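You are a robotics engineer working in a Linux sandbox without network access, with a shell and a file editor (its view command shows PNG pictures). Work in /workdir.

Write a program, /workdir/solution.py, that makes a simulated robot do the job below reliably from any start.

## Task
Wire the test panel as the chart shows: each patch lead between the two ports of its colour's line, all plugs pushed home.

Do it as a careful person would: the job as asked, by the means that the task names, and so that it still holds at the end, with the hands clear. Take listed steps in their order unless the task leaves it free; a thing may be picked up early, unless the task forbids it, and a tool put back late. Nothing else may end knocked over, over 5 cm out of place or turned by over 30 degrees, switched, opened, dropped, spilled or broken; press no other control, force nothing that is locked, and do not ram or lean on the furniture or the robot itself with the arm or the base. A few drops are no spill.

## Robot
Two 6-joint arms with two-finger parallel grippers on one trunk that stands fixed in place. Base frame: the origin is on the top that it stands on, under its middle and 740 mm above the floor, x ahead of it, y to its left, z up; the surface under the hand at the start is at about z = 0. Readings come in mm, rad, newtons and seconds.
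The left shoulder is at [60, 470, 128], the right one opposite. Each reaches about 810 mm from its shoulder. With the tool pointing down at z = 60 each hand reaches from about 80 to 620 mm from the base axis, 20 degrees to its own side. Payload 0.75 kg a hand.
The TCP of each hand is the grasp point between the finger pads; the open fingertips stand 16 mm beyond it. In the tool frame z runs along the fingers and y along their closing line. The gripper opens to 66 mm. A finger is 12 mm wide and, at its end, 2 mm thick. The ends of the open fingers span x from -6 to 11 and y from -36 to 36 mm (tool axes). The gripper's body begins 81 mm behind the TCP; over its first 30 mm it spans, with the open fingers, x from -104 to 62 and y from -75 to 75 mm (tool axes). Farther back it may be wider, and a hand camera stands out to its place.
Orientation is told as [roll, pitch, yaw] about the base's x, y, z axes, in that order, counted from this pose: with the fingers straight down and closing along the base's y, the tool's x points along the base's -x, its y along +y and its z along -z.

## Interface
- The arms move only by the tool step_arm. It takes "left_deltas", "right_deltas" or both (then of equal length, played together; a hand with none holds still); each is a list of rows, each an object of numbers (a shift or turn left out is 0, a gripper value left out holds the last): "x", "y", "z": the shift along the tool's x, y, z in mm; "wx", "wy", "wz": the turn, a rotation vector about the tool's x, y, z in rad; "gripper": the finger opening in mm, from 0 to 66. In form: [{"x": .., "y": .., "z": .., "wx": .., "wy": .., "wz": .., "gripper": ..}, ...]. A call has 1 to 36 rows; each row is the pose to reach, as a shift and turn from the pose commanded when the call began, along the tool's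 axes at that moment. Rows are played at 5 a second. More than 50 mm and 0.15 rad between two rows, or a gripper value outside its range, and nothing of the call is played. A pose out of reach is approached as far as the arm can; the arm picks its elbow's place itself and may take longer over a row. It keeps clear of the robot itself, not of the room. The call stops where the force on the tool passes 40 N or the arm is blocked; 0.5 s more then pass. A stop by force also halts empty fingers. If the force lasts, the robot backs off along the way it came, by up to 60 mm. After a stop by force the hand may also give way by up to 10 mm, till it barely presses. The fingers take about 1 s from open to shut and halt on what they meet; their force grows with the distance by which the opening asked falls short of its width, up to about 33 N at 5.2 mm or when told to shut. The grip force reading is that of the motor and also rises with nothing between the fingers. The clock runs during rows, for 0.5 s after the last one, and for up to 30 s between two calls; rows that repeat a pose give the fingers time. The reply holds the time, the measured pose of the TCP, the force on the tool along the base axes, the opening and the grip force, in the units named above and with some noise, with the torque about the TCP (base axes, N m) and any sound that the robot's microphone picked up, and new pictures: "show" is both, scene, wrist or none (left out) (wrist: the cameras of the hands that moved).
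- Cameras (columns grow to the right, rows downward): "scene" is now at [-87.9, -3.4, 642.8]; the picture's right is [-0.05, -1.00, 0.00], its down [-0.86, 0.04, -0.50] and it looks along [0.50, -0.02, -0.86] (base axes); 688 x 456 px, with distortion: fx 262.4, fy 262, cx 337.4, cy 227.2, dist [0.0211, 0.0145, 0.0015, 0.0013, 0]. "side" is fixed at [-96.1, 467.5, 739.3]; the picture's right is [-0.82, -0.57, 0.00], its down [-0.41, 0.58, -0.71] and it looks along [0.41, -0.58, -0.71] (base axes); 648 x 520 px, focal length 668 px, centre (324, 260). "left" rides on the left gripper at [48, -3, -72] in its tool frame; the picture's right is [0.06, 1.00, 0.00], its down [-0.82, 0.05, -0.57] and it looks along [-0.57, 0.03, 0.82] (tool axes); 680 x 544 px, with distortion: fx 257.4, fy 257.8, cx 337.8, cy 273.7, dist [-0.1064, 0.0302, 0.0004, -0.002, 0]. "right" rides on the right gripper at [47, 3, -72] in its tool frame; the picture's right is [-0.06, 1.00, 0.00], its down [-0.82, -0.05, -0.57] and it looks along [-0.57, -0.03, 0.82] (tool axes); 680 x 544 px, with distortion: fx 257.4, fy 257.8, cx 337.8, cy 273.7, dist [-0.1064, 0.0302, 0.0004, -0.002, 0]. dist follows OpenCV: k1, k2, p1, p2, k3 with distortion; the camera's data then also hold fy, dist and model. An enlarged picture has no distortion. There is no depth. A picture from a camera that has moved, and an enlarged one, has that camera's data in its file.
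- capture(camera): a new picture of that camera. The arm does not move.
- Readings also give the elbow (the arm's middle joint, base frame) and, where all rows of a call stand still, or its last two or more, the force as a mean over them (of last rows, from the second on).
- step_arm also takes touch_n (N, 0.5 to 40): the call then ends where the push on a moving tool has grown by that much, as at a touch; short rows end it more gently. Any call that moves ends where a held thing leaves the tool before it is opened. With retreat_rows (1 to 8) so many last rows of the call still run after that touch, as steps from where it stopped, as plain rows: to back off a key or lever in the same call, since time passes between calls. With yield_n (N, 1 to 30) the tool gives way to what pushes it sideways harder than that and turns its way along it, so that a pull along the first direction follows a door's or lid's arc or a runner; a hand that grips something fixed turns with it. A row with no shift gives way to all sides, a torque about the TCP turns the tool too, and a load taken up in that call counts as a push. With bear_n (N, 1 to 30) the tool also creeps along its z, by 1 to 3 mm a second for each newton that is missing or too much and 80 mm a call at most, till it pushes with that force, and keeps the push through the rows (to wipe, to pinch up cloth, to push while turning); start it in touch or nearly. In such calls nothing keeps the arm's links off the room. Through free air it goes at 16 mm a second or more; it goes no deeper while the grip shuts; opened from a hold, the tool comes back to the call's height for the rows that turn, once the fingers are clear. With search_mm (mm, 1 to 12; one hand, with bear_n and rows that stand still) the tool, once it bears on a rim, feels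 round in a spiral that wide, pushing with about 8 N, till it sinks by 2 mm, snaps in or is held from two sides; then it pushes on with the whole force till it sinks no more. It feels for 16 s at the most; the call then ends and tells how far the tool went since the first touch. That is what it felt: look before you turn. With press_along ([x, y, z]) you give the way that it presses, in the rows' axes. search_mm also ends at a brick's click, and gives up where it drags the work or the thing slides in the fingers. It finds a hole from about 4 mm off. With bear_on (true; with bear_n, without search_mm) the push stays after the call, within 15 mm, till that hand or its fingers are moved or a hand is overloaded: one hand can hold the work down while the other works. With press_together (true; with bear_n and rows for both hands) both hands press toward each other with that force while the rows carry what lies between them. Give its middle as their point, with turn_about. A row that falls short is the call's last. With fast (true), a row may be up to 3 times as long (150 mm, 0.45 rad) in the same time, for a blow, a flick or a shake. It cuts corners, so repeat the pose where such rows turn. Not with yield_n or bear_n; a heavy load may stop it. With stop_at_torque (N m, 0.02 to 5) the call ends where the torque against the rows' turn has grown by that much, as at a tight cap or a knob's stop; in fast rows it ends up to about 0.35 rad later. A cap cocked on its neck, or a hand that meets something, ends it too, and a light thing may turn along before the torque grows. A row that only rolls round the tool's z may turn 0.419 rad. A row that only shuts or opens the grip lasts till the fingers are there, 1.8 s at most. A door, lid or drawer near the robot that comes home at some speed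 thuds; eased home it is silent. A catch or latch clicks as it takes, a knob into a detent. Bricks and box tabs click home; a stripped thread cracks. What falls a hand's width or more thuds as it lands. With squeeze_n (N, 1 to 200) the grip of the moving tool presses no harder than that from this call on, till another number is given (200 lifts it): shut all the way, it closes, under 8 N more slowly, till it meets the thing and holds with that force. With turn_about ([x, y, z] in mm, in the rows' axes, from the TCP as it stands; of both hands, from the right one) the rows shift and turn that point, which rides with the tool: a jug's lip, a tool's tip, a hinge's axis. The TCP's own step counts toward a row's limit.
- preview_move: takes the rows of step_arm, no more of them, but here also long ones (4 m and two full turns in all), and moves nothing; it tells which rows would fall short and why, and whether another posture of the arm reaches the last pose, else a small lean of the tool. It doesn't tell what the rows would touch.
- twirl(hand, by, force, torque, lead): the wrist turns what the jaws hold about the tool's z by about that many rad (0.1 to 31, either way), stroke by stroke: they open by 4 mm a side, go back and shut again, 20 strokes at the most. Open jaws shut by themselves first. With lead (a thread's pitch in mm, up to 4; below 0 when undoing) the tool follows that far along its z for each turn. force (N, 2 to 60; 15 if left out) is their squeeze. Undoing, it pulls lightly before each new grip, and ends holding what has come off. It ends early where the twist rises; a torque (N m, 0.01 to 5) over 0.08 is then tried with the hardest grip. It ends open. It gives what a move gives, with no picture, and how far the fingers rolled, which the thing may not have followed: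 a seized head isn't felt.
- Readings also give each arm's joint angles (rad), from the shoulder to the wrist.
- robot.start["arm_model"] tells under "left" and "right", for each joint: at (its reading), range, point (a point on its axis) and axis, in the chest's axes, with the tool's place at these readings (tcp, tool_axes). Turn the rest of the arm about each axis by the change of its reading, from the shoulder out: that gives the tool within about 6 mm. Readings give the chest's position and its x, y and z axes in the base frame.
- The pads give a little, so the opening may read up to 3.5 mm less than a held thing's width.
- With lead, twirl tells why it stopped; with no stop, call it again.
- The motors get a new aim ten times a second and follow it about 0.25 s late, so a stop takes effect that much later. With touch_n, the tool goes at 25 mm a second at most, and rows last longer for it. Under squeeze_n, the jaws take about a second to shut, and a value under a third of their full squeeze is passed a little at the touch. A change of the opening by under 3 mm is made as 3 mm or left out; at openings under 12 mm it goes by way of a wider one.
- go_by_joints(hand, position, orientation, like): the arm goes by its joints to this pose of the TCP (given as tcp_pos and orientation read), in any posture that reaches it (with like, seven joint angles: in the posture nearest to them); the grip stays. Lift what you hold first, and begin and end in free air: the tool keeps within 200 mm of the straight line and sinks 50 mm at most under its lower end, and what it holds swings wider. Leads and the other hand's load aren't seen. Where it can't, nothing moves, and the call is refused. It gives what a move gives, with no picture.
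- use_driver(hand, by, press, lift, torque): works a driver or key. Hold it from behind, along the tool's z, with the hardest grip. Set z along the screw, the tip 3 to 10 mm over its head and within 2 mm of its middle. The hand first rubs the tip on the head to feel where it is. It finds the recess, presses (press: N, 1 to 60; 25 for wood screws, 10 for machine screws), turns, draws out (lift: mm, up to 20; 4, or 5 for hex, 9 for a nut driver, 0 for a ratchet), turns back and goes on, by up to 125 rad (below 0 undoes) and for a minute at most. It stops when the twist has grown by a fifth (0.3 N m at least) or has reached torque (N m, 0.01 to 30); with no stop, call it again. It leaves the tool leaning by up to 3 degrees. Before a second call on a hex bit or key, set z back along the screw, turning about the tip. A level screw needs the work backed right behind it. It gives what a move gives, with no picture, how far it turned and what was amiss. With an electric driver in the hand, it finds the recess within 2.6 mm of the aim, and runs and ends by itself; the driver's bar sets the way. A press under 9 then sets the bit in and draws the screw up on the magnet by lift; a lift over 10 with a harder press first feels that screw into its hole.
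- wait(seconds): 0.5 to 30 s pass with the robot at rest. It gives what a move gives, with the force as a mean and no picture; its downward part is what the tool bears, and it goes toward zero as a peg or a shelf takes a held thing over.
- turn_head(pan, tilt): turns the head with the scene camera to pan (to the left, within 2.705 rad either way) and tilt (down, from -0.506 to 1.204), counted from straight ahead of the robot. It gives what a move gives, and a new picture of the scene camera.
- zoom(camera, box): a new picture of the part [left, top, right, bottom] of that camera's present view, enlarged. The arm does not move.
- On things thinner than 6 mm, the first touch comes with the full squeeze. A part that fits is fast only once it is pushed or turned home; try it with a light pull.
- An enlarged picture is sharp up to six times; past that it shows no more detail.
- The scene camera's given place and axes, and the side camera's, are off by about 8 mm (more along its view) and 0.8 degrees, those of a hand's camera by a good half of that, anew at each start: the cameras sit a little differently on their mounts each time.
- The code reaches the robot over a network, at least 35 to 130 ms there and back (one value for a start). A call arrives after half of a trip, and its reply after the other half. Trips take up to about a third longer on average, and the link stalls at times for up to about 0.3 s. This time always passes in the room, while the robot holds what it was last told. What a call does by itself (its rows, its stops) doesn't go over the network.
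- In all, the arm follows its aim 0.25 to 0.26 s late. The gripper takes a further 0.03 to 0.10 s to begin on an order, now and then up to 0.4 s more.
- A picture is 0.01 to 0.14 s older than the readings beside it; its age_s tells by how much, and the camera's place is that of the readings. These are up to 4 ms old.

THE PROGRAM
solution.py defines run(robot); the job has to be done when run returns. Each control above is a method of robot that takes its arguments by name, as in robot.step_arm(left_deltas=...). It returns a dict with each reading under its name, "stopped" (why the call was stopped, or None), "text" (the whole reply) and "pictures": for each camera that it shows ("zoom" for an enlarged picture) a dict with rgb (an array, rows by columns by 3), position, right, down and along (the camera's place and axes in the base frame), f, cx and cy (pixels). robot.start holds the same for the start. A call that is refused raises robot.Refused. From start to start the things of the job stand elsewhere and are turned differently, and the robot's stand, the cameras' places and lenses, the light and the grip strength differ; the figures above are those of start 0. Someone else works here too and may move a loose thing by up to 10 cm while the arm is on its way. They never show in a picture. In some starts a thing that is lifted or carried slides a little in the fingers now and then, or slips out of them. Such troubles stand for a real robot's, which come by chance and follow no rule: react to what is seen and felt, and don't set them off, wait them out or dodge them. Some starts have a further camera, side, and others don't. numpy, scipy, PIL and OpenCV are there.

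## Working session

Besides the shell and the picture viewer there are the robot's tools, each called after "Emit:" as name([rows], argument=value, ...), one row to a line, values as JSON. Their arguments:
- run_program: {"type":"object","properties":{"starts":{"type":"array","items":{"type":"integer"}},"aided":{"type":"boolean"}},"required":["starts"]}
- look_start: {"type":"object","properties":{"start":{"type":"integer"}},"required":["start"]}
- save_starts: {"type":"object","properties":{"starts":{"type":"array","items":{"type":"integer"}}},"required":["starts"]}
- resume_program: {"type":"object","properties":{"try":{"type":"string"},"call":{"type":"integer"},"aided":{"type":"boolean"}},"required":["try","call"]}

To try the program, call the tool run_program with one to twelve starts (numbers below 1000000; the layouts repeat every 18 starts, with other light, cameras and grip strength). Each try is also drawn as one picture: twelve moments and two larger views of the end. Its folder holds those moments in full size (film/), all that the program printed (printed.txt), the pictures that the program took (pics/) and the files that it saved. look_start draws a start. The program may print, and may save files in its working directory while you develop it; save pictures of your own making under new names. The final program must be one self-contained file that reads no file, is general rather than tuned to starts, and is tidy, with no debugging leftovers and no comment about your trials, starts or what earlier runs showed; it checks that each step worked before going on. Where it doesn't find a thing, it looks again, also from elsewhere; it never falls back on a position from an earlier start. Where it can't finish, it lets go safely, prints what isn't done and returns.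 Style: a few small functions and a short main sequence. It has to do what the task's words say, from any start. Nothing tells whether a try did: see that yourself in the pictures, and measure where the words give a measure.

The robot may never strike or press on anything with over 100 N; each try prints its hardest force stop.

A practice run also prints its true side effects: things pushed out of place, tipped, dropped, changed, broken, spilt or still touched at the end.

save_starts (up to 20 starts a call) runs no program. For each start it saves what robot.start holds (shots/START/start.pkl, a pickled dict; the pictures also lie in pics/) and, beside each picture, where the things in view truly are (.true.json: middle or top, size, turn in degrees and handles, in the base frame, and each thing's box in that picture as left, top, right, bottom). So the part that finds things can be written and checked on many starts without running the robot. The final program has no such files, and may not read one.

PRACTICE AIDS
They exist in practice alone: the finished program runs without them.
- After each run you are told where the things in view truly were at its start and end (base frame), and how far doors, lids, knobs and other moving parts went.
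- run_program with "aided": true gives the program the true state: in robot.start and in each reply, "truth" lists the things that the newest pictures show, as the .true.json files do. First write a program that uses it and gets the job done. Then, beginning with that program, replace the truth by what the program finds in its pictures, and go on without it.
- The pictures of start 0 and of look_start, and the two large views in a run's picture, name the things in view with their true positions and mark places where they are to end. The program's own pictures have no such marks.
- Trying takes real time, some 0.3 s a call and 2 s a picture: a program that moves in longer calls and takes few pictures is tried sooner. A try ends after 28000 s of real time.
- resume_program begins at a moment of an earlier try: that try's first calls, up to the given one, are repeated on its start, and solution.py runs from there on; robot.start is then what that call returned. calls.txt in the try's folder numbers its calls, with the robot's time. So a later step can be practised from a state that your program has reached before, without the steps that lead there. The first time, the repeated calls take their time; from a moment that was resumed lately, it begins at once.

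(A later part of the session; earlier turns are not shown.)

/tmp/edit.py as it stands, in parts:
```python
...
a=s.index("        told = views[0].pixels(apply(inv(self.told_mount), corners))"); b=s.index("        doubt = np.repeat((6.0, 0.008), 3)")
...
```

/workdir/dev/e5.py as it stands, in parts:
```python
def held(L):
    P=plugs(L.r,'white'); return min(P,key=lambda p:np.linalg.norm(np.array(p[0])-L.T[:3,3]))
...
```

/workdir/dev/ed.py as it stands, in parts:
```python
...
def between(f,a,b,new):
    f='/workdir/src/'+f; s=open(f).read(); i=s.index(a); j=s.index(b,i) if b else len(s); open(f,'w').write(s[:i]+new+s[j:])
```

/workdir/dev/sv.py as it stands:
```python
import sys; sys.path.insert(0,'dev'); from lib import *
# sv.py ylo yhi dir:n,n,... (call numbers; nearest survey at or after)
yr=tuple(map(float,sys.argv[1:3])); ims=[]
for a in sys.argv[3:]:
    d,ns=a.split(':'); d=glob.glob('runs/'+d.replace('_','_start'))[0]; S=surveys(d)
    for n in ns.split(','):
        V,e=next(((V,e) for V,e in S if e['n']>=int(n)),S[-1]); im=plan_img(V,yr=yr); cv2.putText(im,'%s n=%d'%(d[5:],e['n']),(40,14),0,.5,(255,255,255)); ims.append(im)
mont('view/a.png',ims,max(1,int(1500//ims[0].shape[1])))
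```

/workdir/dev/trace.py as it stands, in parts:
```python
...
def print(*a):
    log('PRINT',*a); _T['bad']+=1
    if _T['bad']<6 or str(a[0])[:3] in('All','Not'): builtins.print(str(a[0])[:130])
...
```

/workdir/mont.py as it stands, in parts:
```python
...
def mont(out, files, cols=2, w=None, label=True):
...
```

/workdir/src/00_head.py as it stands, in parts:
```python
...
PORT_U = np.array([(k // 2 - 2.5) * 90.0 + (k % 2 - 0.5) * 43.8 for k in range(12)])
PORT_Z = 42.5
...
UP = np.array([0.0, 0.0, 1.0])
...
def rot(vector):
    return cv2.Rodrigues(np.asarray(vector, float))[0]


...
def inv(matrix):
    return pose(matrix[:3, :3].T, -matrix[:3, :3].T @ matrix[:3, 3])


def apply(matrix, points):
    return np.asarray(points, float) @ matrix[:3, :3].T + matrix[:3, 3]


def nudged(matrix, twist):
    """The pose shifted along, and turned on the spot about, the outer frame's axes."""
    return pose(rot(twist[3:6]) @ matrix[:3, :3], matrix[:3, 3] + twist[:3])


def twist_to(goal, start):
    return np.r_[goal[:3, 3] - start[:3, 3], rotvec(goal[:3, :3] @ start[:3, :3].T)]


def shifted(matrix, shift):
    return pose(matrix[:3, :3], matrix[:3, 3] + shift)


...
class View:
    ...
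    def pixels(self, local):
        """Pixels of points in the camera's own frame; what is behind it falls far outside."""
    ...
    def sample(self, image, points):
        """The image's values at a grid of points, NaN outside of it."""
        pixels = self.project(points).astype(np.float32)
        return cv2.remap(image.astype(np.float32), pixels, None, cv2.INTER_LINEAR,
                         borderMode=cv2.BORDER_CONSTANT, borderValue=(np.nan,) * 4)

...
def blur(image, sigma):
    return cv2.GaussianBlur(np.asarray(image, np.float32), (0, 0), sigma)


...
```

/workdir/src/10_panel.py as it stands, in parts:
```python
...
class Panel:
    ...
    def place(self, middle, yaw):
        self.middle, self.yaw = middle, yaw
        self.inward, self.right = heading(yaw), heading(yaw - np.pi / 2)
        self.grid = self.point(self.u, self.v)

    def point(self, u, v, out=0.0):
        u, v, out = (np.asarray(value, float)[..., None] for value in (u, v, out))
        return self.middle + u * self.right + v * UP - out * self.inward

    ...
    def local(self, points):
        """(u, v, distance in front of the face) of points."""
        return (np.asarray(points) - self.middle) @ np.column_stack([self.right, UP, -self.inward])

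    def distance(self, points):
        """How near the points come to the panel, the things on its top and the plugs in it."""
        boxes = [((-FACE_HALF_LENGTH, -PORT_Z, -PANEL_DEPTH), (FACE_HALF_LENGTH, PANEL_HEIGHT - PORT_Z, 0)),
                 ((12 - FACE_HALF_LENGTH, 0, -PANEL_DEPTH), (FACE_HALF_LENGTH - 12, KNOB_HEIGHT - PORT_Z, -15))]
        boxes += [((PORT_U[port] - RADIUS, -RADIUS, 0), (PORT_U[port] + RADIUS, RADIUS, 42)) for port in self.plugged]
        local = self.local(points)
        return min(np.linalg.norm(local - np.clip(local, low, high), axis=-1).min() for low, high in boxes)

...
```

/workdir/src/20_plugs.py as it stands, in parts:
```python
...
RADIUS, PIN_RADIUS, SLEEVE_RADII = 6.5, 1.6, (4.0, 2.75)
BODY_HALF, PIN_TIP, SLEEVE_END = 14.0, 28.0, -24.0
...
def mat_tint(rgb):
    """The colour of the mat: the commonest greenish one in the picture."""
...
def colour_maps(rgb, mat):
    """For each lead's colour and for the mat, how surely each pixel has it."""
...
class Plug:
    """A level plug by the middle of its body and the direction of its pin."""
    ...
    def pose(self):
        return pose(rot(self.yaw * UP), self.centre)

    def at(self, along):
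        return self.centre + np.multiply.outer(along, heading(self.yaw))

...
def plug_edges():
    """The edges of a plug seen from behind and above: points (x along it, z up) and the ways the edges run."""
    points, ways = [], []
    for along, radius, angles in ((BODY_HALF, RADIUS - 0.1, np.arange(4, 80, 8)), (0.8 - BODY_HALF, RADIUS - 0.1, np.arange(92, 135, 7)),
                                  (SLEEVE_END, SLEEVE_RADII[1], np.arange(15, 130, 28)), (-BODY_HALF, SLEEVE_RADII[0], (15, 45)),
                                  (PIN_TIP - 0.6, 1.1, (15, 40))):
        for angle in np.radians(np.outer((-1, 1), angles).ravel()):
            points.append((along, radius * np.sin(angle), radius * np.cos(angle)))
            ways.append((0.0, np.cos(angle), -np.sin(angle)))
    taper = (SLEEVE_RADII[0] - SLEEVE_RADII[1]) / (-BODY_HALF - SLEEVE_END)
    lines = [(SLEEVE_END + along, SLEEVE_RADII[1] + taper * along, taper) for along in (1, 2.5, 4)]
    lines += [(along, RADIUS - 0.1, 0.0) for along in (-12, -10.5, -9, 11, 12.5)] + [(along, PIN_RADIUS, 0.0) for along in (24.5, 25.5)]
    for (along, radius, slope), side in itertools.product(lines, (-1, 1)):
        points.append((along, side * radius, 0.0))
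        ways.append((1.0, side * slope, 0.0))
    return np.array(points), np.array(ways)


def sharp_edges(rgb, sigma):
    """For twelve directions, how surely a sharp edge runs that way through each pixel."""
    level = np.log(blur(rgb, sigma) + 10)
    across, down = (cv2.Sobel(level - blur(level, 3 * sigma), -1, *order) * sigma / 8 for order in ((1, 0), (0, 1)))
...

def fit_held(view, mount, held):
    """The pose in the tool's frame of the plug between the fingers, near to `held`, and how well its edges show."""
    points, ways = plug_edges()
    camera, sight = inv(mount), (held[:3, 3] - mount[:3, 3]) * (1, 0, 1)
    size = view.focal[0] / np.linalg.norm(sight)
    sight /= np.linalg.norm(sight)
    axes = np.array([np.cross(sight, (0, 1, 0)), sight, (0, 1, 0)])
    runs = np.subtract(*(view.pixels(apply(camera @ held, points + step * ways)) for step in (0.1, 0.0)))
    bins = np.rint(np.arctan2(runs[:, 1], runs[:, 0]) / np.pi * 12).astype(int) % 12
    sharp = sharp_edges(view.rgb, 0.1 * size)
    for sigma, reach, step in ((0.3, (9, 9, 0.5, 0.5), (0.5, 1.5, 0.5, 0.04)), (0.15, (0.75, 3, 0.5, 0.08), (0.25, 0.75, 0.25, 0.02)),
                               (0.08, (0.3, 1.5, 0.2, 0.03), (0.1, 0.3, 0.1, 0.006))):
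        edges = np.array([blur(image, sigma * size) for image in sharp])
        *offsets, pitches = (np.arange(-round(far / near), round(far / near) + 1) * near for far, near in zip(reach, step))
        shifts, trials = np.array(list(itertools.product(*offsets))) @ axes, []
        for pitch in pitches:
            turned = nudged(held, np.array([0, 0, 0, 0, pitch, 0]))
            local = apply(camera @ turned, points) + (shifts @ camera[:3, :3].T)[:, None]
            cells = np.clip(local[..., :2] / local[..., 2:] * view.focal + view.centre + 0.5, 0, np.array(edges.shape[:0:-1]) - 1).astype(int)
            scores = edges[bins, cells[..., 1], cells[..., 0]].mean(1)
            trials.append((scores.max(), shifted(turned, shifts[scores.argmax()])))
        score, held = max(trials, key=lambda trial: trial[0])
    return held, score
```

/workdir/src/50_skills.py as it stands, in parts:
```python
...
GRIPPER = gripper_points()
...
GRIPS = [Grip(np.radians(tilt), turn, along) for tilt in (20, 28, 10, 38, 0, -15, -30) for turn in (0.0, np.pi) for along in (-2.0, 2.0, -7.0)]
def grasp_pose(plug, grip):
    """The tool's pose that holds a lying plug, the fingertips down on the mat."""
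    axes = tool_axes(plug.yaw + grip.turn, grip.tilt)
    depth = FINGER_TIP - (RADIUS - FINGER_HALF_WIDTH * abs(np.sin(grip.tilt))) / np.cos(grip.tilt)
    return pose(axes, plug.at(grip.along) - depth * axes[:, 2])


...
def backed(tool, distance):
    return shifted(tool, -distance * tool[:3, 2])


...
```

Emit:
run_program(starts=[2,7,10,12,17])

```text
start 2: the program ran to its end; ended at 215 s after 130 calls; force stops 0; side effects: none; picture: runs/020_start2/film.png
truly, at the start (base frame, mm): red patch lead middle [261.0, -4.0, 3.0]; red panel plug middle [358.0, 19.0, 7.0], turned -91.0 degrees; red panel plug middle [357.0, -29.0, 7.0], turned -91.0 degrees; yellow patch lead middle [217.0, 148.0, 4.0]; yellow panel plug middle [311.0, 181.0, 6.0], turned -84.0 degrees; yellow panel plug middle [316.0, 133.0, 6.0], turned -84.0 degrees; green patch lead middle [293.0, 82.0, 3.0]; green panel plug middle [391.0, 99.0, 7.0], turned -94.0 degrees; green panel plug middle [388.0, 51.0, 7.0], turned -94.0 degrees; blue patch lead middle [203.0, -215.0, 3.0]; blue panel plug middle [290.0, -165.0, 7.0], turned -74.0 degrees; blue panel plug middle [303.0, -211.0, 7.0], turned -74.0 degrees; white patch lead middle [292.0, 179.0, 3.0]; white panel plug middle [384.0, 216.0, 7.0], turned -81.0 degrees; white panel plug middle [391.0, 169.0, 7.0], turned -81.0 degrees; black patch lead middle [237.0, -89.0, 3.0]
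truly, at the end (base frame, mm): red patch lead middle [237.0, 268.0, 4.0]; red panel plug middle [310.0, 308.0, 7.0], turned -100.0 degrees; red panel plug middle [351.0, 250.0, 8.0], turned -83.0 degrees; yellow patch lead middle [240.0, 456.0, 4.0]; yellow panel plug middle [305.0, 521.0, 7.0], turned -75.0 degrees; yellow panel plug middle [348.0, 462.0, 7.0], turned -86.0 degrees; green patch lead middle [306.0, 96.0, 3.0]; green panel plug middle [350.0, 149.0, 7.0], turned -88.0 degrees; green panel plug middle [416.0, 138.0, 7.0], turned -58.0 degrees; blue patch lead middle [203.0, -215.0, 3.0]; blue panel plug middle [290.0, -165.0, 7.0], turned -74.0 degrees; blue panel plug middle [303.0, -211.0, 7.0], turned -74.0 degrees; white patch lead middle [300.0, 319.0, 7.0]; white panel plug middle [347.0, 363.0, 7.0], turned -90.0 degrees; white panel plug middle [391.0, 384.0, 8.0], turned -41.0 degrees; black patch lead middle [237.0, -89.0, 3.0]
All twelve plugs are home.

start 7: the program ran to its end; ended at 221 s after 130 calls; force stops 0; side effects: none; picture: runs/020_start7/film.png
truly, at the start (base frame, mm): red patch lead middle [233.0, -29.0, 5.0]; red panel plug middle [336.0, -40.0, 7.0], turned -111.0 degrees; red panel plug middle [313.0, -83.0, 6.0], turned -109.0 degrees; yellow patch lead middle [218.0, 215.0, 3.0]; yellow panel plug middle [310.0, 251.0, 7.0], turned -82.0 degrees; yellow panel plug middle [317.0, 204.0, 7.0], turned -82.0 degrees; green patch lead middle [244.0, -11.0, 4.0]; green panel plug middle [316.0, 56.0, 6.0], turned -62.0 degrees; green panel plug middle [341.0, 15.0, 6.0], turned -59.0 degrees; blue patch lead middle [177.0, -256.0, 3.0]; blue panel plug middle [268.0, -215.0, 7.0], turned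 -80.0 degrees; blue panel plug middle [276.0, -262.0, 7.0], turned -80.0 degrees; white patch lead middle [199.0, 119.0, 3.0]; white panel plug middle [294.0, 148.0, 7.0], turned -87.0 degrees; white panel plug middle [296.0, 101.0, 7.0], turned -86.0 degrees; black patch lead middle [206.0, -137.0, 3.0]
truly, at the end (base frame, mm): red patch lead middle [194.0, 291.0, 3.0]; red panel plug middle [271.0, 323.0, 7.0], turned -102.0 degrees; red panel plug middle [306.0, 273.0, 7.0], turned -81.0 degrees; yellow patch lead middle [229.0, 476.0, 3.0]; yellow panel plug middle [344.0, 484.0, 7.0], turned -97.0 degrees; yellow panel plug middle [296.0, 419.0, 7.0], turned -95.0 degrees; green patch lead middle [223.0, 188.0, 5.0]; green panel plug middle [310.0, 169.0, 7.0], turned 92.0 degrees; green panel plug middle [271.0, 112.0, 7.0], turned 22.0 degrees; blue patch lead middle [177.0, -256.0, 3.0]; blue panel plug middle [268.0, -215.0, 7.0], turned -80.0 degrees; blue panel plug middle [276.0, -262.0, 7.0], turned -80.0 degrees; white patch lead middle [240.0, 394.0, 4.0]; white panel plug middle [301.0, 351.0, 7.0], turned -145.0 degrees; white panel plug middle [343.0, 379.0, 8.0], turned -90.0 degrees; black patch lead middle [206.0, -137.0, 3.0]
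All twelve plugs are home.

start 10: the program ran to its end; ended at 225 s after 129 calls; force stops 0; side effects: none; picture: runs/020_start10/film.png
truly, at the start (base frame, mm): red patch lead middle [286.0, -78.0, 3.0]; red panel plug middle [380.0, -46.0, 7.0], turned -85.0 degrees; red panel plug middle [384.0, -93.0, 7.0], turned -85.0 degrees; yellow patch lead middle [234.0, 283.0, 3.0]; yellow panel plug middle [327.0, 248.0, 7.0], turned -124.0 degrees; yellow panel plug middle [300.0, 208.0, 7.0], turned -124.0 degrees; green patch lead middle [288.0, 15.0, 3.0]; green panel plug middle [373.0, 67.0, 7.0], turned -72.0 degrees; green panel plug middle [387.0, 21.0, 7.0], turned -72.0 degrees; blue patch lead middle [240.0, -236.0, 3.0]; blue panel plug middle [335.0, -206.0, 7.0], turned -86.0 degrees; blue panel plug middle [338.0, -254.0, 7.0], turned -86.0 degrees; white patch lead middle [281.0, 136.0, 3.0]; white panel plug middle [374.0, 170.0, 7.0], turned -84.0 degrees; white panel plug middle [379.0, 123.0, 7.0], turned -84.0 degrees; black patch lead middle [294.0, -150.0, 3.0]
truly, at the end (base frame, mm): red patch lead middle [239.0, 275.0, 3.0]; red panel plug middle [353.0, 274.0, 8.0], turned -94.0 degrees; red panel plug middle [306.0, 239.0, 7.0], turned -81.0 degrees; yellow patch lead middle [254.0, 468.0, 3.0]; yellow panel plug middle [366.0, 484.0, 7.0], turned -94.0 degrees; yellow panel plug middle [330.0, 416.0, 7.0], turned -95.0 degrees; green patch lead middle [273.0, 167.0, 3.0]; green panel plug middle [329.0, 83.0, 7.0], turned -153.0 degrees; green panel plug middle [354.0, 166.0, 8.0], turned -77.0 degrees; blue patch lead middle [240.0, -236.0, 3.0]; blue panel plug middle [335.0, -206.0, 7.0],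 turned -86.0 degrees; blue panel plug middle [338.0, -254.0, 7.0], turned -86.0 degrees; white patch lead middle [307.0, 419.0, 4.0]; white panel plug middle [417.0, 391.0, 7.0], turned -117.0 degrees; white panel plug middle [367.0, 374.0, 7.0], turned -88.0 degrees; black patch lead middle [294.0, -150.0, 3.0]
All twelve plugs are home.

start 12: the program ran to its end; ended at 214 s after 129 calls; force stops 0; side effects: none; picture: runs/020_start12/film.png
truly, at the start (base frame, mm): red patch lead middle [228.0, -67.0, 3.0]; red panel plug middle [324.0, -38.0, 7.0], turned -87.0 degrees; red panel plug middle [326.0, -86.0, 7.0], turned -87.0 degrees; yellow patch lead middle [249.0, 252.0, 3.0]; yellow panel plug middle [348.0, 248.0, 7.0], turned -106.0 degrees; yellow panel plug middle [335.0, 202.0, 7.0], turned -106.0 degrees; green patch lead middle [214.0, 69.0, 3.0]; green panel plug middle [313.0, 65.0, 7.0], turned -106.0 degrees; green panel plug middle [299.0, 19.0, 7.0], turned -106.0 degrees; blue patch lead middle [214.0, -234.0, 4.0]; blue panel plug middle [308.0, -237.0, 6.0], turned -108.0 degrees; blue panel plug middle [306.0, -283.0, 7.0], turned -106.0 degrees; white patch lead middle [244.0, 140.0, 3.0]; white panel plug middle [343.0, 151.0, 7.0], turned -97.0 degrees; white panel plug middle [337.0, 104.0, 7.0], turned -97.0 degrees; black patch lead middle [205.0, -173.0, 4.0]
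truly, at the end (base frame, mm): red patch lead middle [215.0, 255.0, 4.0]; red panel plug middle [314.0, 266.0, 8.0], turned -94.0 degrees; red panel plug middle [306.0, 221.0, 7.0], turned -90.0 degrees; yellow patch lead middle [326.0, 435.0, 7.0]; yellow panel plug middle [373.0, 481.0, 7.0], turned -94.0 degrees; yellow panel plug middle [417.0, 498.0, 6.0], turned -38.0 degrees; green patch lead middle [218.0, 180.0, 4.0]; green panel plug middle [268.0, 112.0, 7.0], turned -157.0 degrees; green panel plug middle [312.0, 160.0, 8.0], turned -90.0 degrees; blue patch lead middle [214.0, -234.0, 4.0]; blue panel plug middle [308.0, -237.0, 6.0], turned -108.0 degrees; blue panel plug middle [306.0, -283.0, 7.0], turned -106.0 degrees; white patch lead middle [264.0, 392.0, 4.0]; white panel plug middle [344.0, 429.0, 7.0], turned -95.0 degrees; white panel plug middle [371.0, 375.0, 8.0], turned -87.0 degrees; black patch lead middle [205.0, -173.0, 4.0]
All twelve plugs are home.

start 17: the program ran to its end; ended at 220 s after 130 calls; force stops 0; side effects: none; picture: runs/020_start17/film.png
truly, at the start (base frame, mm): red patch lead middle [211.0, -52.0, 3.0]; red panel plug middle [310.0, -42.0, 7.0], turned -99.0 degrees; red panel plug middle [303.0, -89.0, 7.0], turned -99.0 degrees; yellow patch lead middle [166.0, 233.0, 3.0]; yellow panel plug middle [264.0, 251.0, 7.0], turned -93.0 degrees; yellow panel plug middle [261.0, 203.0, 7.0], turned -93.0 degrees; green patch lead middle [246.0, 33.0, 3.0]; green panel plug middle [343.0, 52.0, 7.0], turned -93.0 degrees; green panel plug middle [341.0, 4.0, 7.0], turned -93.0 degrees; blue patch lead middle [365.0, -346.0, 3.0]; blue panel plug middle [440.0, -288.0, 7.0],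 turned -58.0 degrees; blue panel plug middle [465.0, -328.0, 7.0], turned -58.0 degrees; white patch lead middle [233.0, 112.0, 3.0]; white panel plug middle [319.0, 162.0, 7.0], turned -73.0 degrees; white panel plug middle [332.0, 116.0, 7.0], turned -73.0 degrees; black patch lead middle [202.0, -188.0, 3.0]
truly, at the end (base frame, mm): red patch lead middle [190.0, 248.0, 3.0]; red panel plug middle [265.0, 273.0, 7.0], turned -106.0 degrees; red panel plug middle [303.0, 232.0, 7.0], turned -83.0 degrees; yellow patch lead middle [253.0, 457.0, 3.0]; yellow panel plug middle [327.0, 503.0, 7.0], turned -93.0 degrees; yellow panel plug middle [365.0, 442.0, 8.0], turned -87.0 degrees; green patch lead middle [192.0, 123.0, 3.0]; green panel plug middle [304.0, 131.0, 7.0], turned -92.0 degrees; green panel plug middle [264.0, 83.0, 7.0], turned -86.0 degrees; blue patch lead middle [365.0, -346.0, 3.0]; blue panel plug middle [440.0, -288.0, 7.0], turned -58.0 degrees; blue panel plug middle [465.0, -328.0, 7.0], turned -58.0 degrees; white patch lead middle [258.0, 320.0, 3.0]; white panel plug middle [362.0, 339.0, 7.0], turned -95.0 degrees; white panel plug middle [343.0, 288.0, 7.0], turned -85.0 degrees; black patch lead middle [202.0, -188.0, 3.0]
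All twelve plugs are home.
```

```bash
cd /workdir && grep -E "VAR|PRINT" runs/020_start*/log.txt | awk '{printf "%s %s%s ", ($0~/yellow/? "\n"$1:""), $5,$6}'; python3 dev/sv.py 40 600 020_2:999 020_7:999 020_10:999 020_12:999 020_17:999
```

```text
runs/020_start10/log.txt:[25 yellowE  whiteA  redB  greenC  Alltwelve 
runs/020_start12/log.txt:[25 yellowE  whiteA  redB  greenC  Alltwelve 
runs/020_start17/log.txt:[25 yellowD  whiteE  redA  greenB  Alltwelve 
runs/020_start2/log.txt:[25 yellowD  whiteE  redA  greenB  Alltwelve 
runs/020_start7/log.txt:[25 yellowB  whiteC  redD  greenE  Alltwelve 
```

View /workdir/view/a.png

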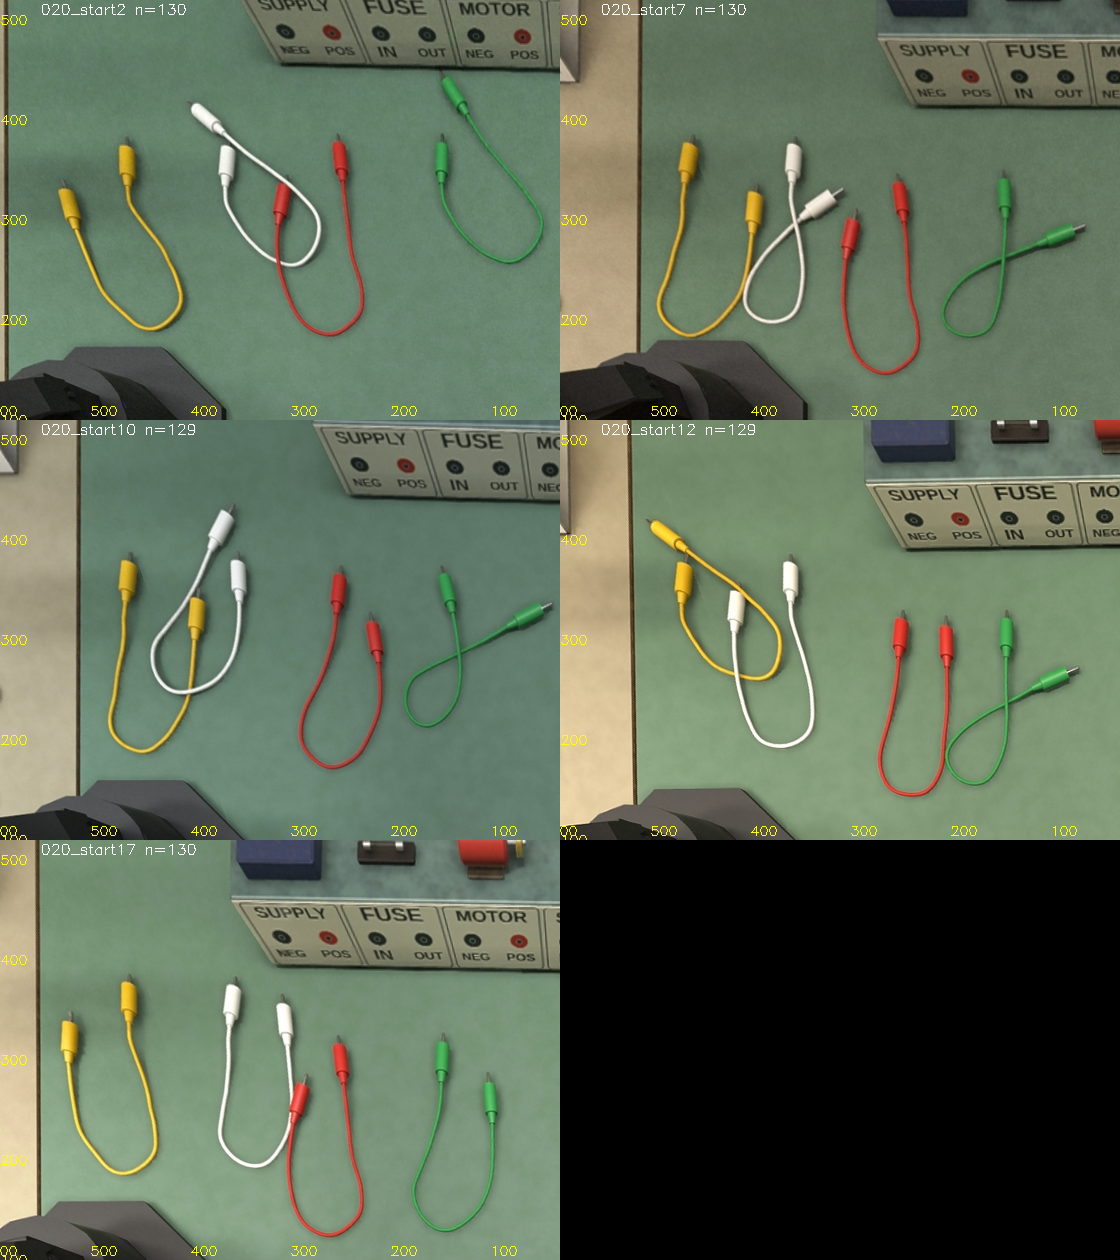

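```bash
cd /workdir && cat > dev/t6.py <<'E'
import sys; sys.path.insert(0,'dev'); from lib import *
J=job_at('019_43',100); P=J.panel; P.plugged={2,3,4,5}
def ok(plug,sk):
    for g in GRIPS:
        for s in sk:
            t=grasp_pose(plug,g._replace(turn=g.turn+np.radians(s)))
            if all(P.distance(apply(backed(t,d),GRIPPER))>3 for d in (0,20,40,65)): return True
    return False
for u in (-200,-100):
  print('u',u,'yaw 0..180 by 15')
  for out in (10,15,20,30,40,50,60,70,80,90):
    row=''
    for yaw in range(0,181,15):
        p=Plug('red',P.point(u,RADIUS-PORT_Z,out),P.yaw+np.radians(yaw))
        if min(P.local(p.at(np.array([28,-24.])))[:,2])<2: row+='  '; continue
        row+=next((c for c,sk in (('.',(0,)),('2',(20,-20)),('3',(35,-35)),('5',(50,-50))) if ok(p,sk)),'X')+' '
    print('%3d'%out,row)
E
python3 dev/t6.py; grep -h -B3 -A6 "DRAG" runs/019_start4[36]/log.txt | cut -c1-150 | head -50
```

```text
u -200 yaw 0..180 by 15
 10           X X X           
 15           X X 5 3         
 20         X X 5 3 2 2       
 30 . 2 3 5 X X 5 3 2 . . . . 
 40 . . 2 3 5 5 3 2 . . . . . 
 50 . . . 2 3 3 3 2 . . . . . 
 60 . . . . 2 3 2 . . . . . . 
 70 . . . . . . . . . . . . . 
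 80 . . . . . . . . . . . . . 
 90 . . . . . . . . . . . . . 
u -100 yaw 0..180 by 15
 10           X X X           
 15           X X X X         
 20         X X X X X X       
 30 . X X X X X X X X X X X X 
 40 . . 2 3 5 X X X 5 3 2 . . 
 50 . . . 2 3 5 5 3 2 . . . . 
 60 . . . . 2 3 3 2 . . . . . 
 70 . . . . . 2 2 2 . . . . . 
 80 . . . . . . 2 . . . . . . 
 90 . . . . . . . . . . . . . 
[627 957s p216] follow [404.7 -15.5] -0.87 264
[627 957s p216] == WIRE 1 red
[630 957s p219]   seen red(368,158,47|0.90) red(336,142,-173|0.65)
[630 957s p219]   DRAG left [346.8 139.7  16.9] [-80.3   1.2   0. ]
[637 982s p219]    !! None ['heard: pop']
[643 991s p222]   seen red(331,156,21|0.97) red(300,158,44|0.89)
[643 991s p222]   take left red(331,156,21|0.97) [20.  0.] -2.0
[645 997s p223]    sight red(331,156,21|0.96) moved 0.5
[647 999s p224]    sight red(331,156,21|0.95) moved 0.3
[653 1010s p224]    width 11.5 [-2.5 -0.  13.3]
--
[576 867s p196] follow [436.9  -4.9] -0.67 260
[576 867s p196] == WIRE 1 red
[579 867s p199]   seen red(386,175,60|0.93)
[579 867s p199]   DRAG left [371.  152.4  16.9] [-67.4   0.8   0. ]
[586 892s p199]    !! None ['heard: pop']
[592 901s p202]   seen red(333,182,70|0.97) red(369,181,37|0.96)
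[592 901s p202]   take left red(333,182,70|0.97) [20.  0.] -2.0
[594 907s p203]    sight red(333,182,71|0.95) moved 0.5
[596 910s p204]    sight red(333,182,71|0.95) moved 0.2
[602 921s p204]    width 11.5 [-1.9  0.  13.5]
```

```bash
cd /workdir && cat > dev/t7.py <<'E'
import sys; sys.path.insert(0,'dev'); from lib import *
ims=[]
for s in (43,48,50,36):
    K=[(v,e) for t,v,e in kept('runs/019_start%d'%s) if t=='final']
    for v,e in K[:2]: ims.append(bgr(v)); print(v.rgb.shape,v.focal)
mont('view/a.png',ims,2)
E
python3 dev/t7.py
```

```text
(452, 688, 3) [2160.3 2160.3]
(452, 688, 3) [2208.8 2208.8]
(452, 688, 3) [2161.7 2161.7]
(452, 688, 3) [2266.8 2266.8]
(452, 688, 3) [2128.6 2128.6]
(452, 688, 3) [2276.4 2276.4]
(452, 688, 3) [2013.5 2013.5]
(452, 688, 3) [2164.4 2164.4]
```

View /workdir/view/a.png

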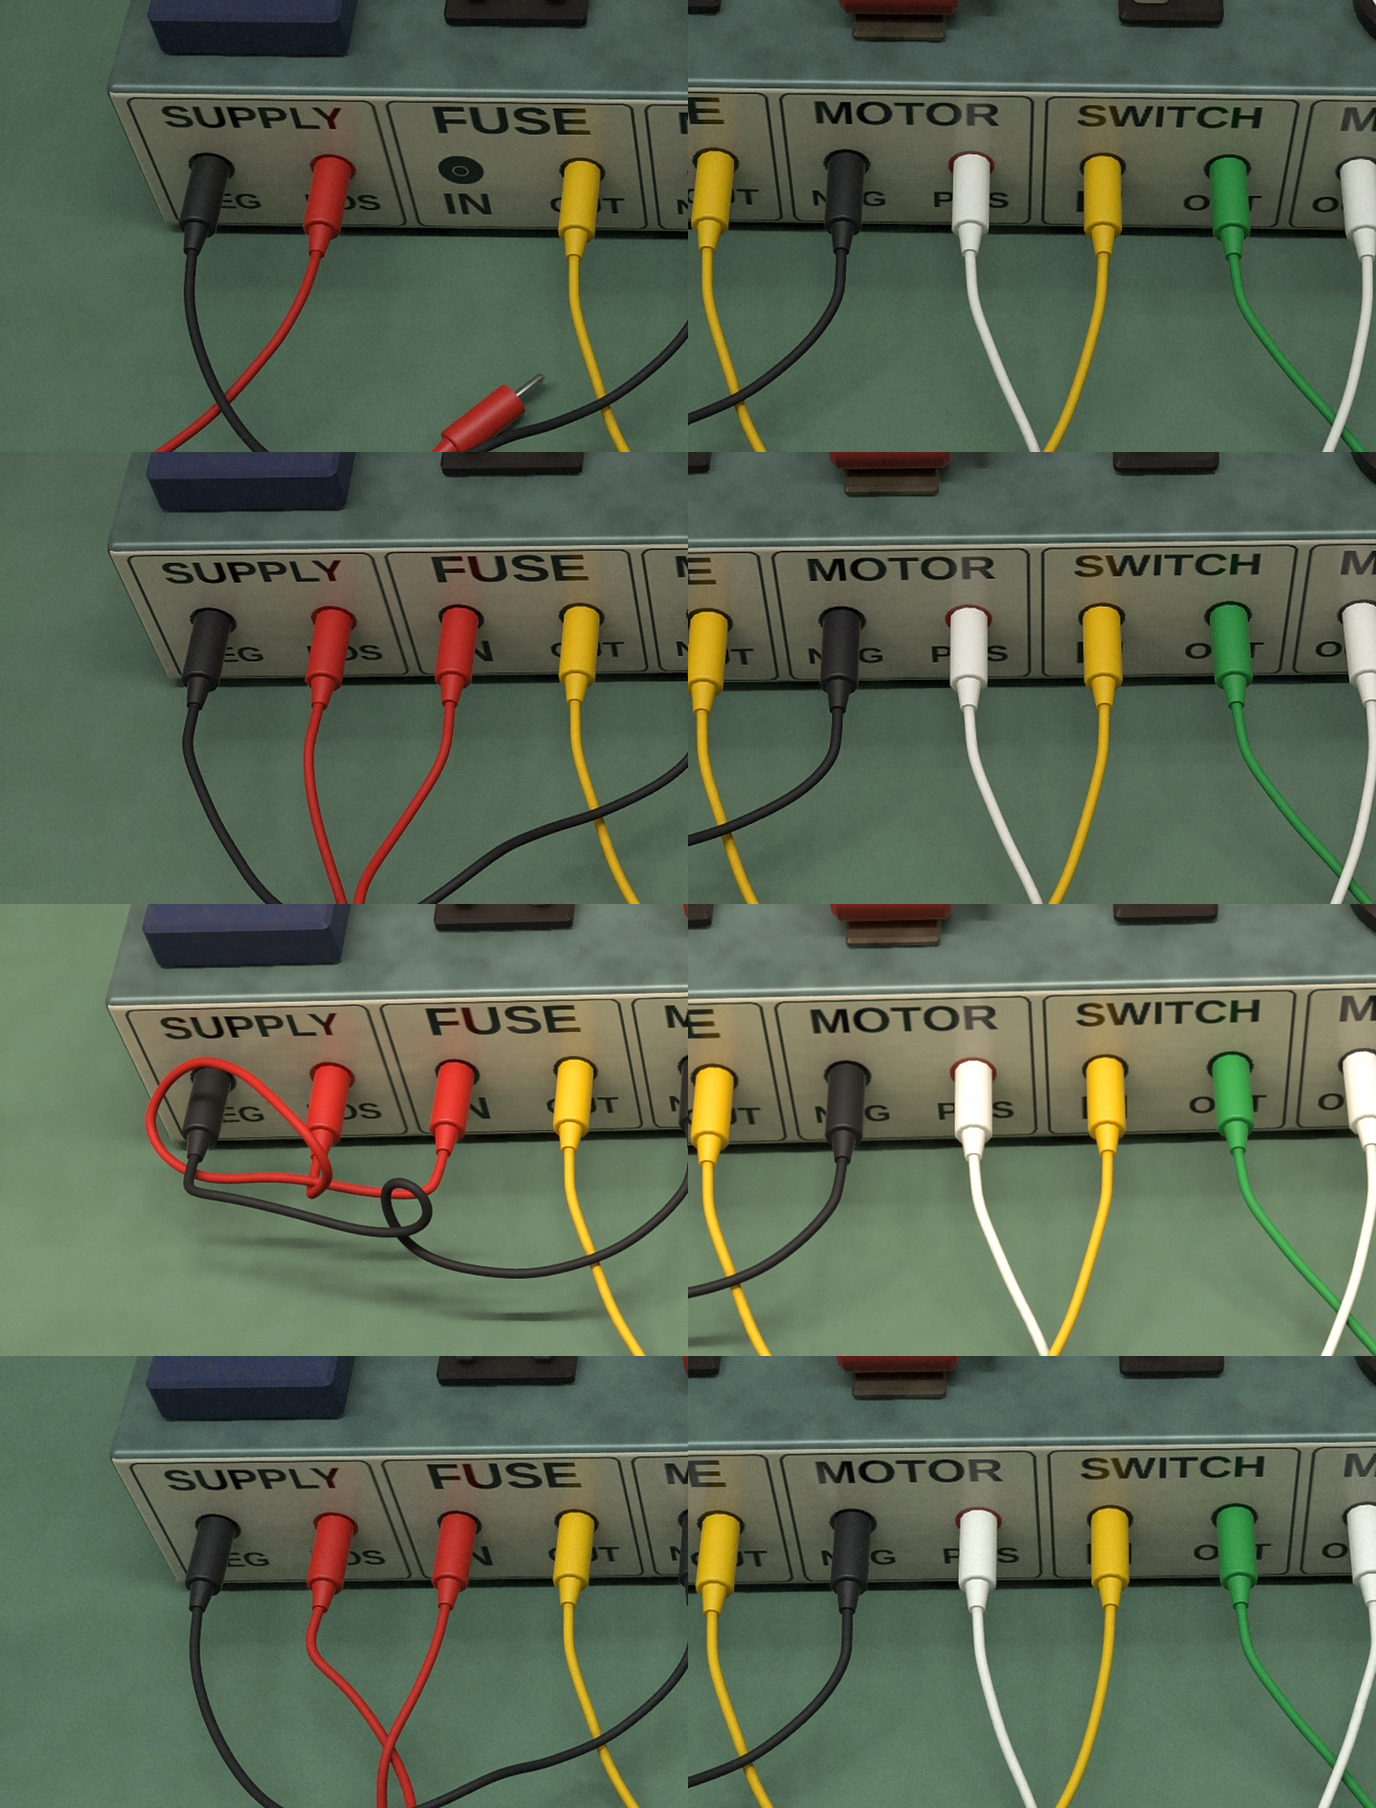

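```bash
cd /workdir && python3 - <<'E'
import sys; sys.path.insert(0,'dev'); from ed import *
between('20_plugs.py','def fit_held(view',None,'''def edge_scores(view, edges, plug, shifts):
    """How well an enlarged view's edges outline a plug at each shift from its pose, both in the camera's frame."""
    runs = np.subtract(*(view.pixels(apply(plug, EDGE_POINTS + step * EDGE_WAYS)) for step in (0.1, 0.0)))
    bins = np.rint(np.arctan2(runs[:, 1], runs[:, 0]) / np.pi * 12).astype(int) % 12
    local = apply(plug, EDGE_POINTS) + shifts[:, None]
    cells = np.clip(local[..., :2] / local[..., 2:] * view.focal + view.centre + 0.5, 0, np.array(edges.shape[:0:-1]) - 1).astype(int)
    return edges[bins, cells[..., 1], cells[..., 0]].mean(1)


def fit_edges(view, camera, plug, axes, stages):
    """Shift a plug along the axes and pitch it till the view's edges outline it; returns its pose and the score.

    Each stage gives the edges' blur in mm, and the reach and the step for the three axes and the pitch.
    """
    size = view.focal[0] / np.linalg.norm(plug[:3, 3] - camera[:3, 3])
    sharp, camera = sharp_edges(view.rgb, max(0.1 * size, 0.6)), inv(camera)
    for sigma, reach, step in stages:
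        edges = np.array([blur(image, sigma * size) for image in sharp])
        *offsets, pitches = (np.arange(-round(far / near), round(far / near) + 1) * near for far, near in zip(reach, step))
        shifts, trials = np.array(list(itertools.product(*offsets))) @ axes, []
        for pitch in pitches:
            turned = nudged(plug, np.r_[0, 0, 0, pitch * axes[2]])
            scores = edge_scores(view, edges, camera @ turned, shifts @ camera[:3, :3].T)
            trials.append((scores.max(), shifted(turned, shifts[scores.argmax()])))
        score, plug = max(trials, key=lambda trial: trial[0])
    return plug, score


def fit_held(view, mount, held):
    """The pose in the tool's frame of the plug between the fingers, near to `held`, and how well its edges show."""
    sight = (held[:3, 3] - mount[:3, 3]) * (1, 0, 1)
    sight /= np.linalg.norm(sight)
    stages = ((0.3, (9, 9, 0.5, 0.5), (0.5, 1.5, 0.5, 0.04)), (0.15, (0.75, 3, 0.5, 0.08), (0.25, 0.75, 0.25, 0.02)),
              (0.08, (0.3, 1.5, 0.2, 0.03), (0.1, 0.3, 0.1, 0.006)))
    return fit_edges(view, mount, held, np.array([np.cross(sight, (0, 1, 0)), sight, (0, 1, 0)]), stages)


def fit_seated(view, panel, port):
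    """The gap between the panel's face and the body of the plug in a port, and how well that plug's edges show."""
    aside, height, _ = panel.local(view.pose[:3, 3]) - (PORT_U[port], 0, 0)
    plug = pose(rot(panel.yaw * UP) @ rot((np.arctan2(aside, height), 0, 0)), panel.port(port, BODY_HALF + 6))
    stages = ((0.4, (8, 0, 1.5, 0), (0.5, 1, 0.5, 1)), (0.2, (0.5, 0, 0.5, 0), (0.1, 1, 0.25, 1)))
    plug, score = fit_edges(view, view.pose, plug, np.array([panel.inward, UP, panel.right]), stages)
    return panel.local(plug[:3, 3])[2] - BODY_HALF, score
''')
sub('20_plugs.py','''    return np.array(points), np.array(ways)

''','''    return np.array(points), np.array(ways)


EDGE_POINTS, EDGE_WAYS = plug_edges()

''')
E
cat > dev/t7.py <<'E'
import sys; sys.path.insert(0,'dev'); from lib import *
chart='black red red yellow black white yellow green white blue blue green'.split()
for d in sorted(glob.glob('runs/019_start*/kept.pkl')):
    A=kept(d[:-9]); P=[v for t,v,e in A if t=='panel'][0]
    K=[(v,e) for t,v,e in A if t=='final']
    if not K: continue
    P.place(K[0][1]['middle'],K[0][1]['yaw']); s=''
    for port in range(12):
        v=K[port//4][0]; g,sc=fit_seated(v,P,port)
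        m=colour_maps(v.rgb,mat_tint(v.rgb))[chart[port]]
        u,o=np.meshgrid(np.arange(-3,4.),np.arange(12,24.)); c=v.sample(m,P.point(PORT_U[port]+u,5.,o)).mean()
        s+=' %4.1f/%.2f/%.1f'%(g,sc,c)
    print(d[14:16],s)
    V,e=surveys(d[:-9])[0]; P.place(e['middle'],e['yaw']); s=''
    for port in range(12):
        v=V[1+(P.port(port)[1]>250)-(P.port(port)[1]<-90)]; g,sc=fit_seated(v,P,port)
        m=colour_maps(v.rgb,mat_tint(v.rgb))[chart[port]]
        u,o=np.meshgrid(np.arange(-3,4.),np.arange(12,24.)); c=v.sample(m,P.point(PORT_U[port]+u,5.,o)).mean()
        s+=' %4.1f/%.2f/%.1f'%(g,sc,c)
    print('  ',s)
A=[(v,e) for t,v,e in kept('runs/019_start43') if t=='held']
t=time.time(); print([ (round(np.linalg.norm(twist_to(h,e['held'])),2),round(s-e['score'],2)) for v,e in A[:12] for h,s in [fit_held(v,e['mount'],e['before'])]],time.time()-t)
E
python3 dev/t7.py
```

```text
36   0.4/0.47/1.0  0.8/0.46/1.0  0.5/0.48/1.0  0.7/0.48/1.0  0.5/0.44/0.4  0.6/0.46/1.0  0.6/0.46/1.0  0.7/0.46/1.0  0.7/0.46/1.0  0.6/0.47/1.0  1.4/0.44/1.0  0.8/0.47/1.0
    -0.6/0.28/0.6 -1.4/0.24/0.0  0.1/0.25/0.0  0.6/0.26/0.0 -1.8/0.27/0.5 -0.2/0.26/0.5 -1.1/0.26/0.0 -0.8/0.26/0.0 -1.0/0.28/0.7 -0.6/0.29/0.0 -0.9/0.27/0.0 -1.4/0.28/0.0
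39   0.3/0.50/1.0 -0.2/0.21/0.0  0.9/0.47/1.0  0.6/0.49/1.0  1.0/0.45/0.5  0.8/0.46/1.0  0.7/0.49/1.0  0.9/0.45/1.0  0.4/0.48/1.0  0.7/0.48/1.0  0.7/0.48/1.0  0.8/0.45/1.0
    -1.0/0.26/0.5 -1.0/0.23/0.0 -0.8/0.28/0.0 -1.2/0.27/0.0 -0.7/0.28/0.5 -0.7/0.26/0.5 -1.1/0.26/0.0 -0.9/0.26/0.0 -0.9/0.28/0.6 -0.6/0.25/0.0 -0.5/0.28/0.0 -2.0/0.27/0.0
41   0.4/0.46/1.0  0.5/0.46/1.0  0.4/0.46/1.0  0.5/0.46/0.9  0.5/0.46/0.3  0.6/0.46/1.0  0.5/0.44/1.0  0.6/0.43/1.0  0.5/0.48/1.0  0.5/0.46/1.0  0.7/0.46/1.0  0.5/0.45/1.0
    -2.2/0.29/0.5 -0.7/0.26/0.0  0.9/0.26/0.0 -0.7/0.28/0.0 -0.7/0.26/0.3 -1.0/0.26/0.4 -1.6/0.25/0.0 -1.6/0.25/0.0 -1.6/0.25/0.6 -0.6/0.27/0.0 -1.0/0.28/0.0 -1.9/0.29/0.0
43   0.3/0.48/0.9  0.7/0.48/1.0 -0.8/0.23/0.0  0.8/0.46/1.0  0.6/0.48/0.5  0.7/0.46/1.0  0.5/0.47/1.0  0.8/0.45/1.0  0.5/0.46/1.0  0.9/0.46/1.0  0.7/0.49/1.0  0.7/0.46/1.0
    -0.9/0.26/0.6 -1.6/0.26/0.0 -0.6/0.27/0.0  0.0/0.26/0.0 -1.0/0.28/0.5 -1.0/0.28/0.4 -1.2/0.26/0.0 -1.0/0.27/0.0 -1.0/0.28/0.6 -0.4/0.27/0.0 -1.1/0.27/0.0 -1.2/0.30/0.0
46   0.0/0.43/0.8  0.4/0.44/1.0 -1.2/0.23/0.0  0.6/0.44/1.0  0.4/0.44/0.1  0.6/0.46/1.0  0.5/0.45/1.0  0.6/0.42/1.0  0.9/0.45/1.0  0.8/0.43/1.0  0.6/0.42/1.0  0.8/0.41/1.0
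    -0.4/0.30/0.5 -1.3/0.27/0.0  0.3/0.26/0.0 -0.2/0.26/0.0 -0.2/0.27/0.3 -0.2/0.23/0.5 -1.3/0.26/0.0 -0.6/0.25/0.0 -1.0/0.25/0.7 -0.2/0.29/0.0  0.2/0.27/0.0 -2.1/0.29/0.0
48   0.4/0.46/1.0  0.9/0.47/1.0  0.7/0.46/1.0  0.8/0.48/1.0  0.9/0.48/0.6  0.7/0.44/1.0  0.6/0.47/1.0  0.8/0.45/1.0  0.6/0.48/1.0  0.6/0.49/1.0  1.2/0.47/1.0  0.7/0.45/1.0
    -0.8/0.28/0.6 -1.4/0.26/0.0 -0.8/0.26/0.0 -1.3/0.27/0.0 -0.6/0.26/0.5 -0.2/0.26/0.5 -1.2/0.27/0.0 -0.7/0.27/0.0 -0.9/0.28/0.7 -0.6/0.28/0.0 -0.6/0.27/0.0 -0.8/0.28/0.0
50   0.1/0.42/1.0  0.8/0.39/1.0  0.3/0.44/1.0  0.6/0.45/1.0  0.3/0.48/0.3  0.5/0.49/1.0  0.2/0.45/1.0  0.5/0.42/1.0  0.6/0.47/1.0  0.8/0.45/1.0  0.5/0.45/1.0  0.5/0.40/1.0
    -0.7/0.29/0.6 -1.5/0.24/0.0  1.1/0.25/0.0 -0.5/0.26/0.0 -1.7/0.29/0.4 -1.1/0.25/0.5 -1.4/0.26/0.0 -1.0/0.25/0.0 -1.0/0.28/0.7 -1.1/0.26/0.0 -0.9/0.27/0.0 -1.4/0.29/0.0
53   0.6/0.48/1.0  0.6/0.45/1.0  0.9/0.46/1.0  0.7/0.46/1.0  0.8/0.46/0.5  0.7/0.45/1.0  0.6/0.46/1.0  0.8/0.44/1.0  0.6/0.45/1.0  0.9/0.45/1.0  0.8/0.44/1.0  0.8/0.46/1.0
     0.1/0.28/0.5 -0.4/0.23/0.0 -0.2/0.25/0.0 -0.9/0.26/0.0 -0.4/0.27/0.5 -1.3/0.26/0.5  0.2/0.25/0.0 -0.6/0.26/0.0 -0.6/0.25/0.7  0.5/0.26/0.0 -1.3/0.27/0.0 -0.6/0.28/0.0
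[(np.float64(0.25), np.float32(-0.01)), (np.float64(0.0), np.float32(0.0)), (np.float64(0.0), np.float32(-0.0)), (np.float64(0.34), np.float32(-0.01)), (np.float64(7.05), np.float32(0.01)), (np.float64(2.84), np.float32(-0.01)), (np.float64(8.28), np.float32(0.03)), (np.float64(18.31), np.float32(0.03)), (np.float64(0.1), np.float32(-0.0)), (np.float64(0.0), np.float32(-0.0)), (np.float64(0.33), np.float32(-0.0)), (np.float64(0.0), np.float32(-0.01))] 4.396296262741089
```

```bash
cd /workdir && sed -n '/WIRE 1 red/,/WIRE 4/p' runs/019_start39/log.txt | cut -c1-140 | head -24; for c in red yellow green blue white black; do echo -n "$c: "; cat runs/01[89]*/log.txt | awk -v c=$c '/== WIRE/{col=$7} /held/{if(col==c){match($0,/score [0-9.]+/); print substr($0,RSTART+6,4)}}' | sort -n | awk '{a[NR]=$1} END{print NR,a[1],a[int(NR*.05)+1],a[int(NR*.15)],a[int(NR*.5)],a[NR]}'; done; grep -h "sight" runs/01[89]*/log.txt | sed 's/.*sight \([a-z]*\)(.*|\(.*\)) moved \(.*\)/\1 \2 \3/' | awk '{n[$1]++; if(!($1 in m)||$2<m[$1])m[$1]=$2; if($3>M[$1])M[$1]=$3} END{for(k in n)print k,n[k],m[k],M[k]}'; python3 dev/sv.py 0 450 019_39:600 019_36:177 019_36:190
```

```text
[531 780s p186] == WIRE 1 red
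[534 780s p189]   seen red(354,202,33|0.92) red(446,-442,185|0.74)
[534 780s p189]   take left red(354,202,33|0.92) [38.  0.] -7.0
[536 787s p190]    sight red(352,207,11|0.85) moved 5.3
[538 790s p191] PRINT wire: the red plug is no longer where it was seen
[541 797s p192] follow [396.4  35.6] 0.72 263
[541 797s p192] == WIRE 1 red
[544 797s p195]   seen red(357,201,28|0.89) red(446,-442,185|0.74)
[544 797s p195]   take left red(357,201,28|0.89) [38.  0.] -7.0
[546 803s p196] PRINT wire: the red plug is no longer where it was seen
[549 810s p197] follow [396.4  35.6] 0.72 259
[549 810s p197] == WIRE 1 red
[552 810s p200]   seen red(357,201,28|0.89) red(446,-442,184|0.74)
[552 810s p200]   take left red(357,201,28|0.89) [38.  0.] -7.0
[554 817s p201]    sight red(359,204,14|0.70) moved 3.5
[556 819s p202] PRINT wire: the red plug is no longer where it was seen
[559 826s p203] follow [396.4  35.6] 0.72 262
[559 826s p203] == WIRE 1 red
[562 826s p206]   seen red(357,201,28|0.89) red(446,-442,185|0.74)
[562 826s p206]   take left red(357,201,28|0.89) [38.  0.] -7.0
[564 833s p207]    sight red(360,204,14|0.70) moved 4.3
[566 836s p208] PRINT wire: the red plug is no longer where it was seen
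[569 842s p209] follow [396.4  35.6] 0.72 262
[569 842s p209] == WIRE 1 red
red: 54 0.30 0.33 0.42 0.47 0.52
yellow: 60 0.38 0.40 0.42 0.46 0.53
green: 60 0.41 0.42 0.43 0.46 0.50
blue: 71 0.21 0.27 0.30 0.45 281s
white: 60 0.26 0.33 0.35 0.40 0.48
black: 62 0.39 0.42 0.43 0.47 0.53
red 65 0.70 5.3
yellow 40 0.95 1.3
white 48 0.93 1.5
black 74 0.81 4.3
green 40 0.88 1.6
blue 42 0.94 7.9
```

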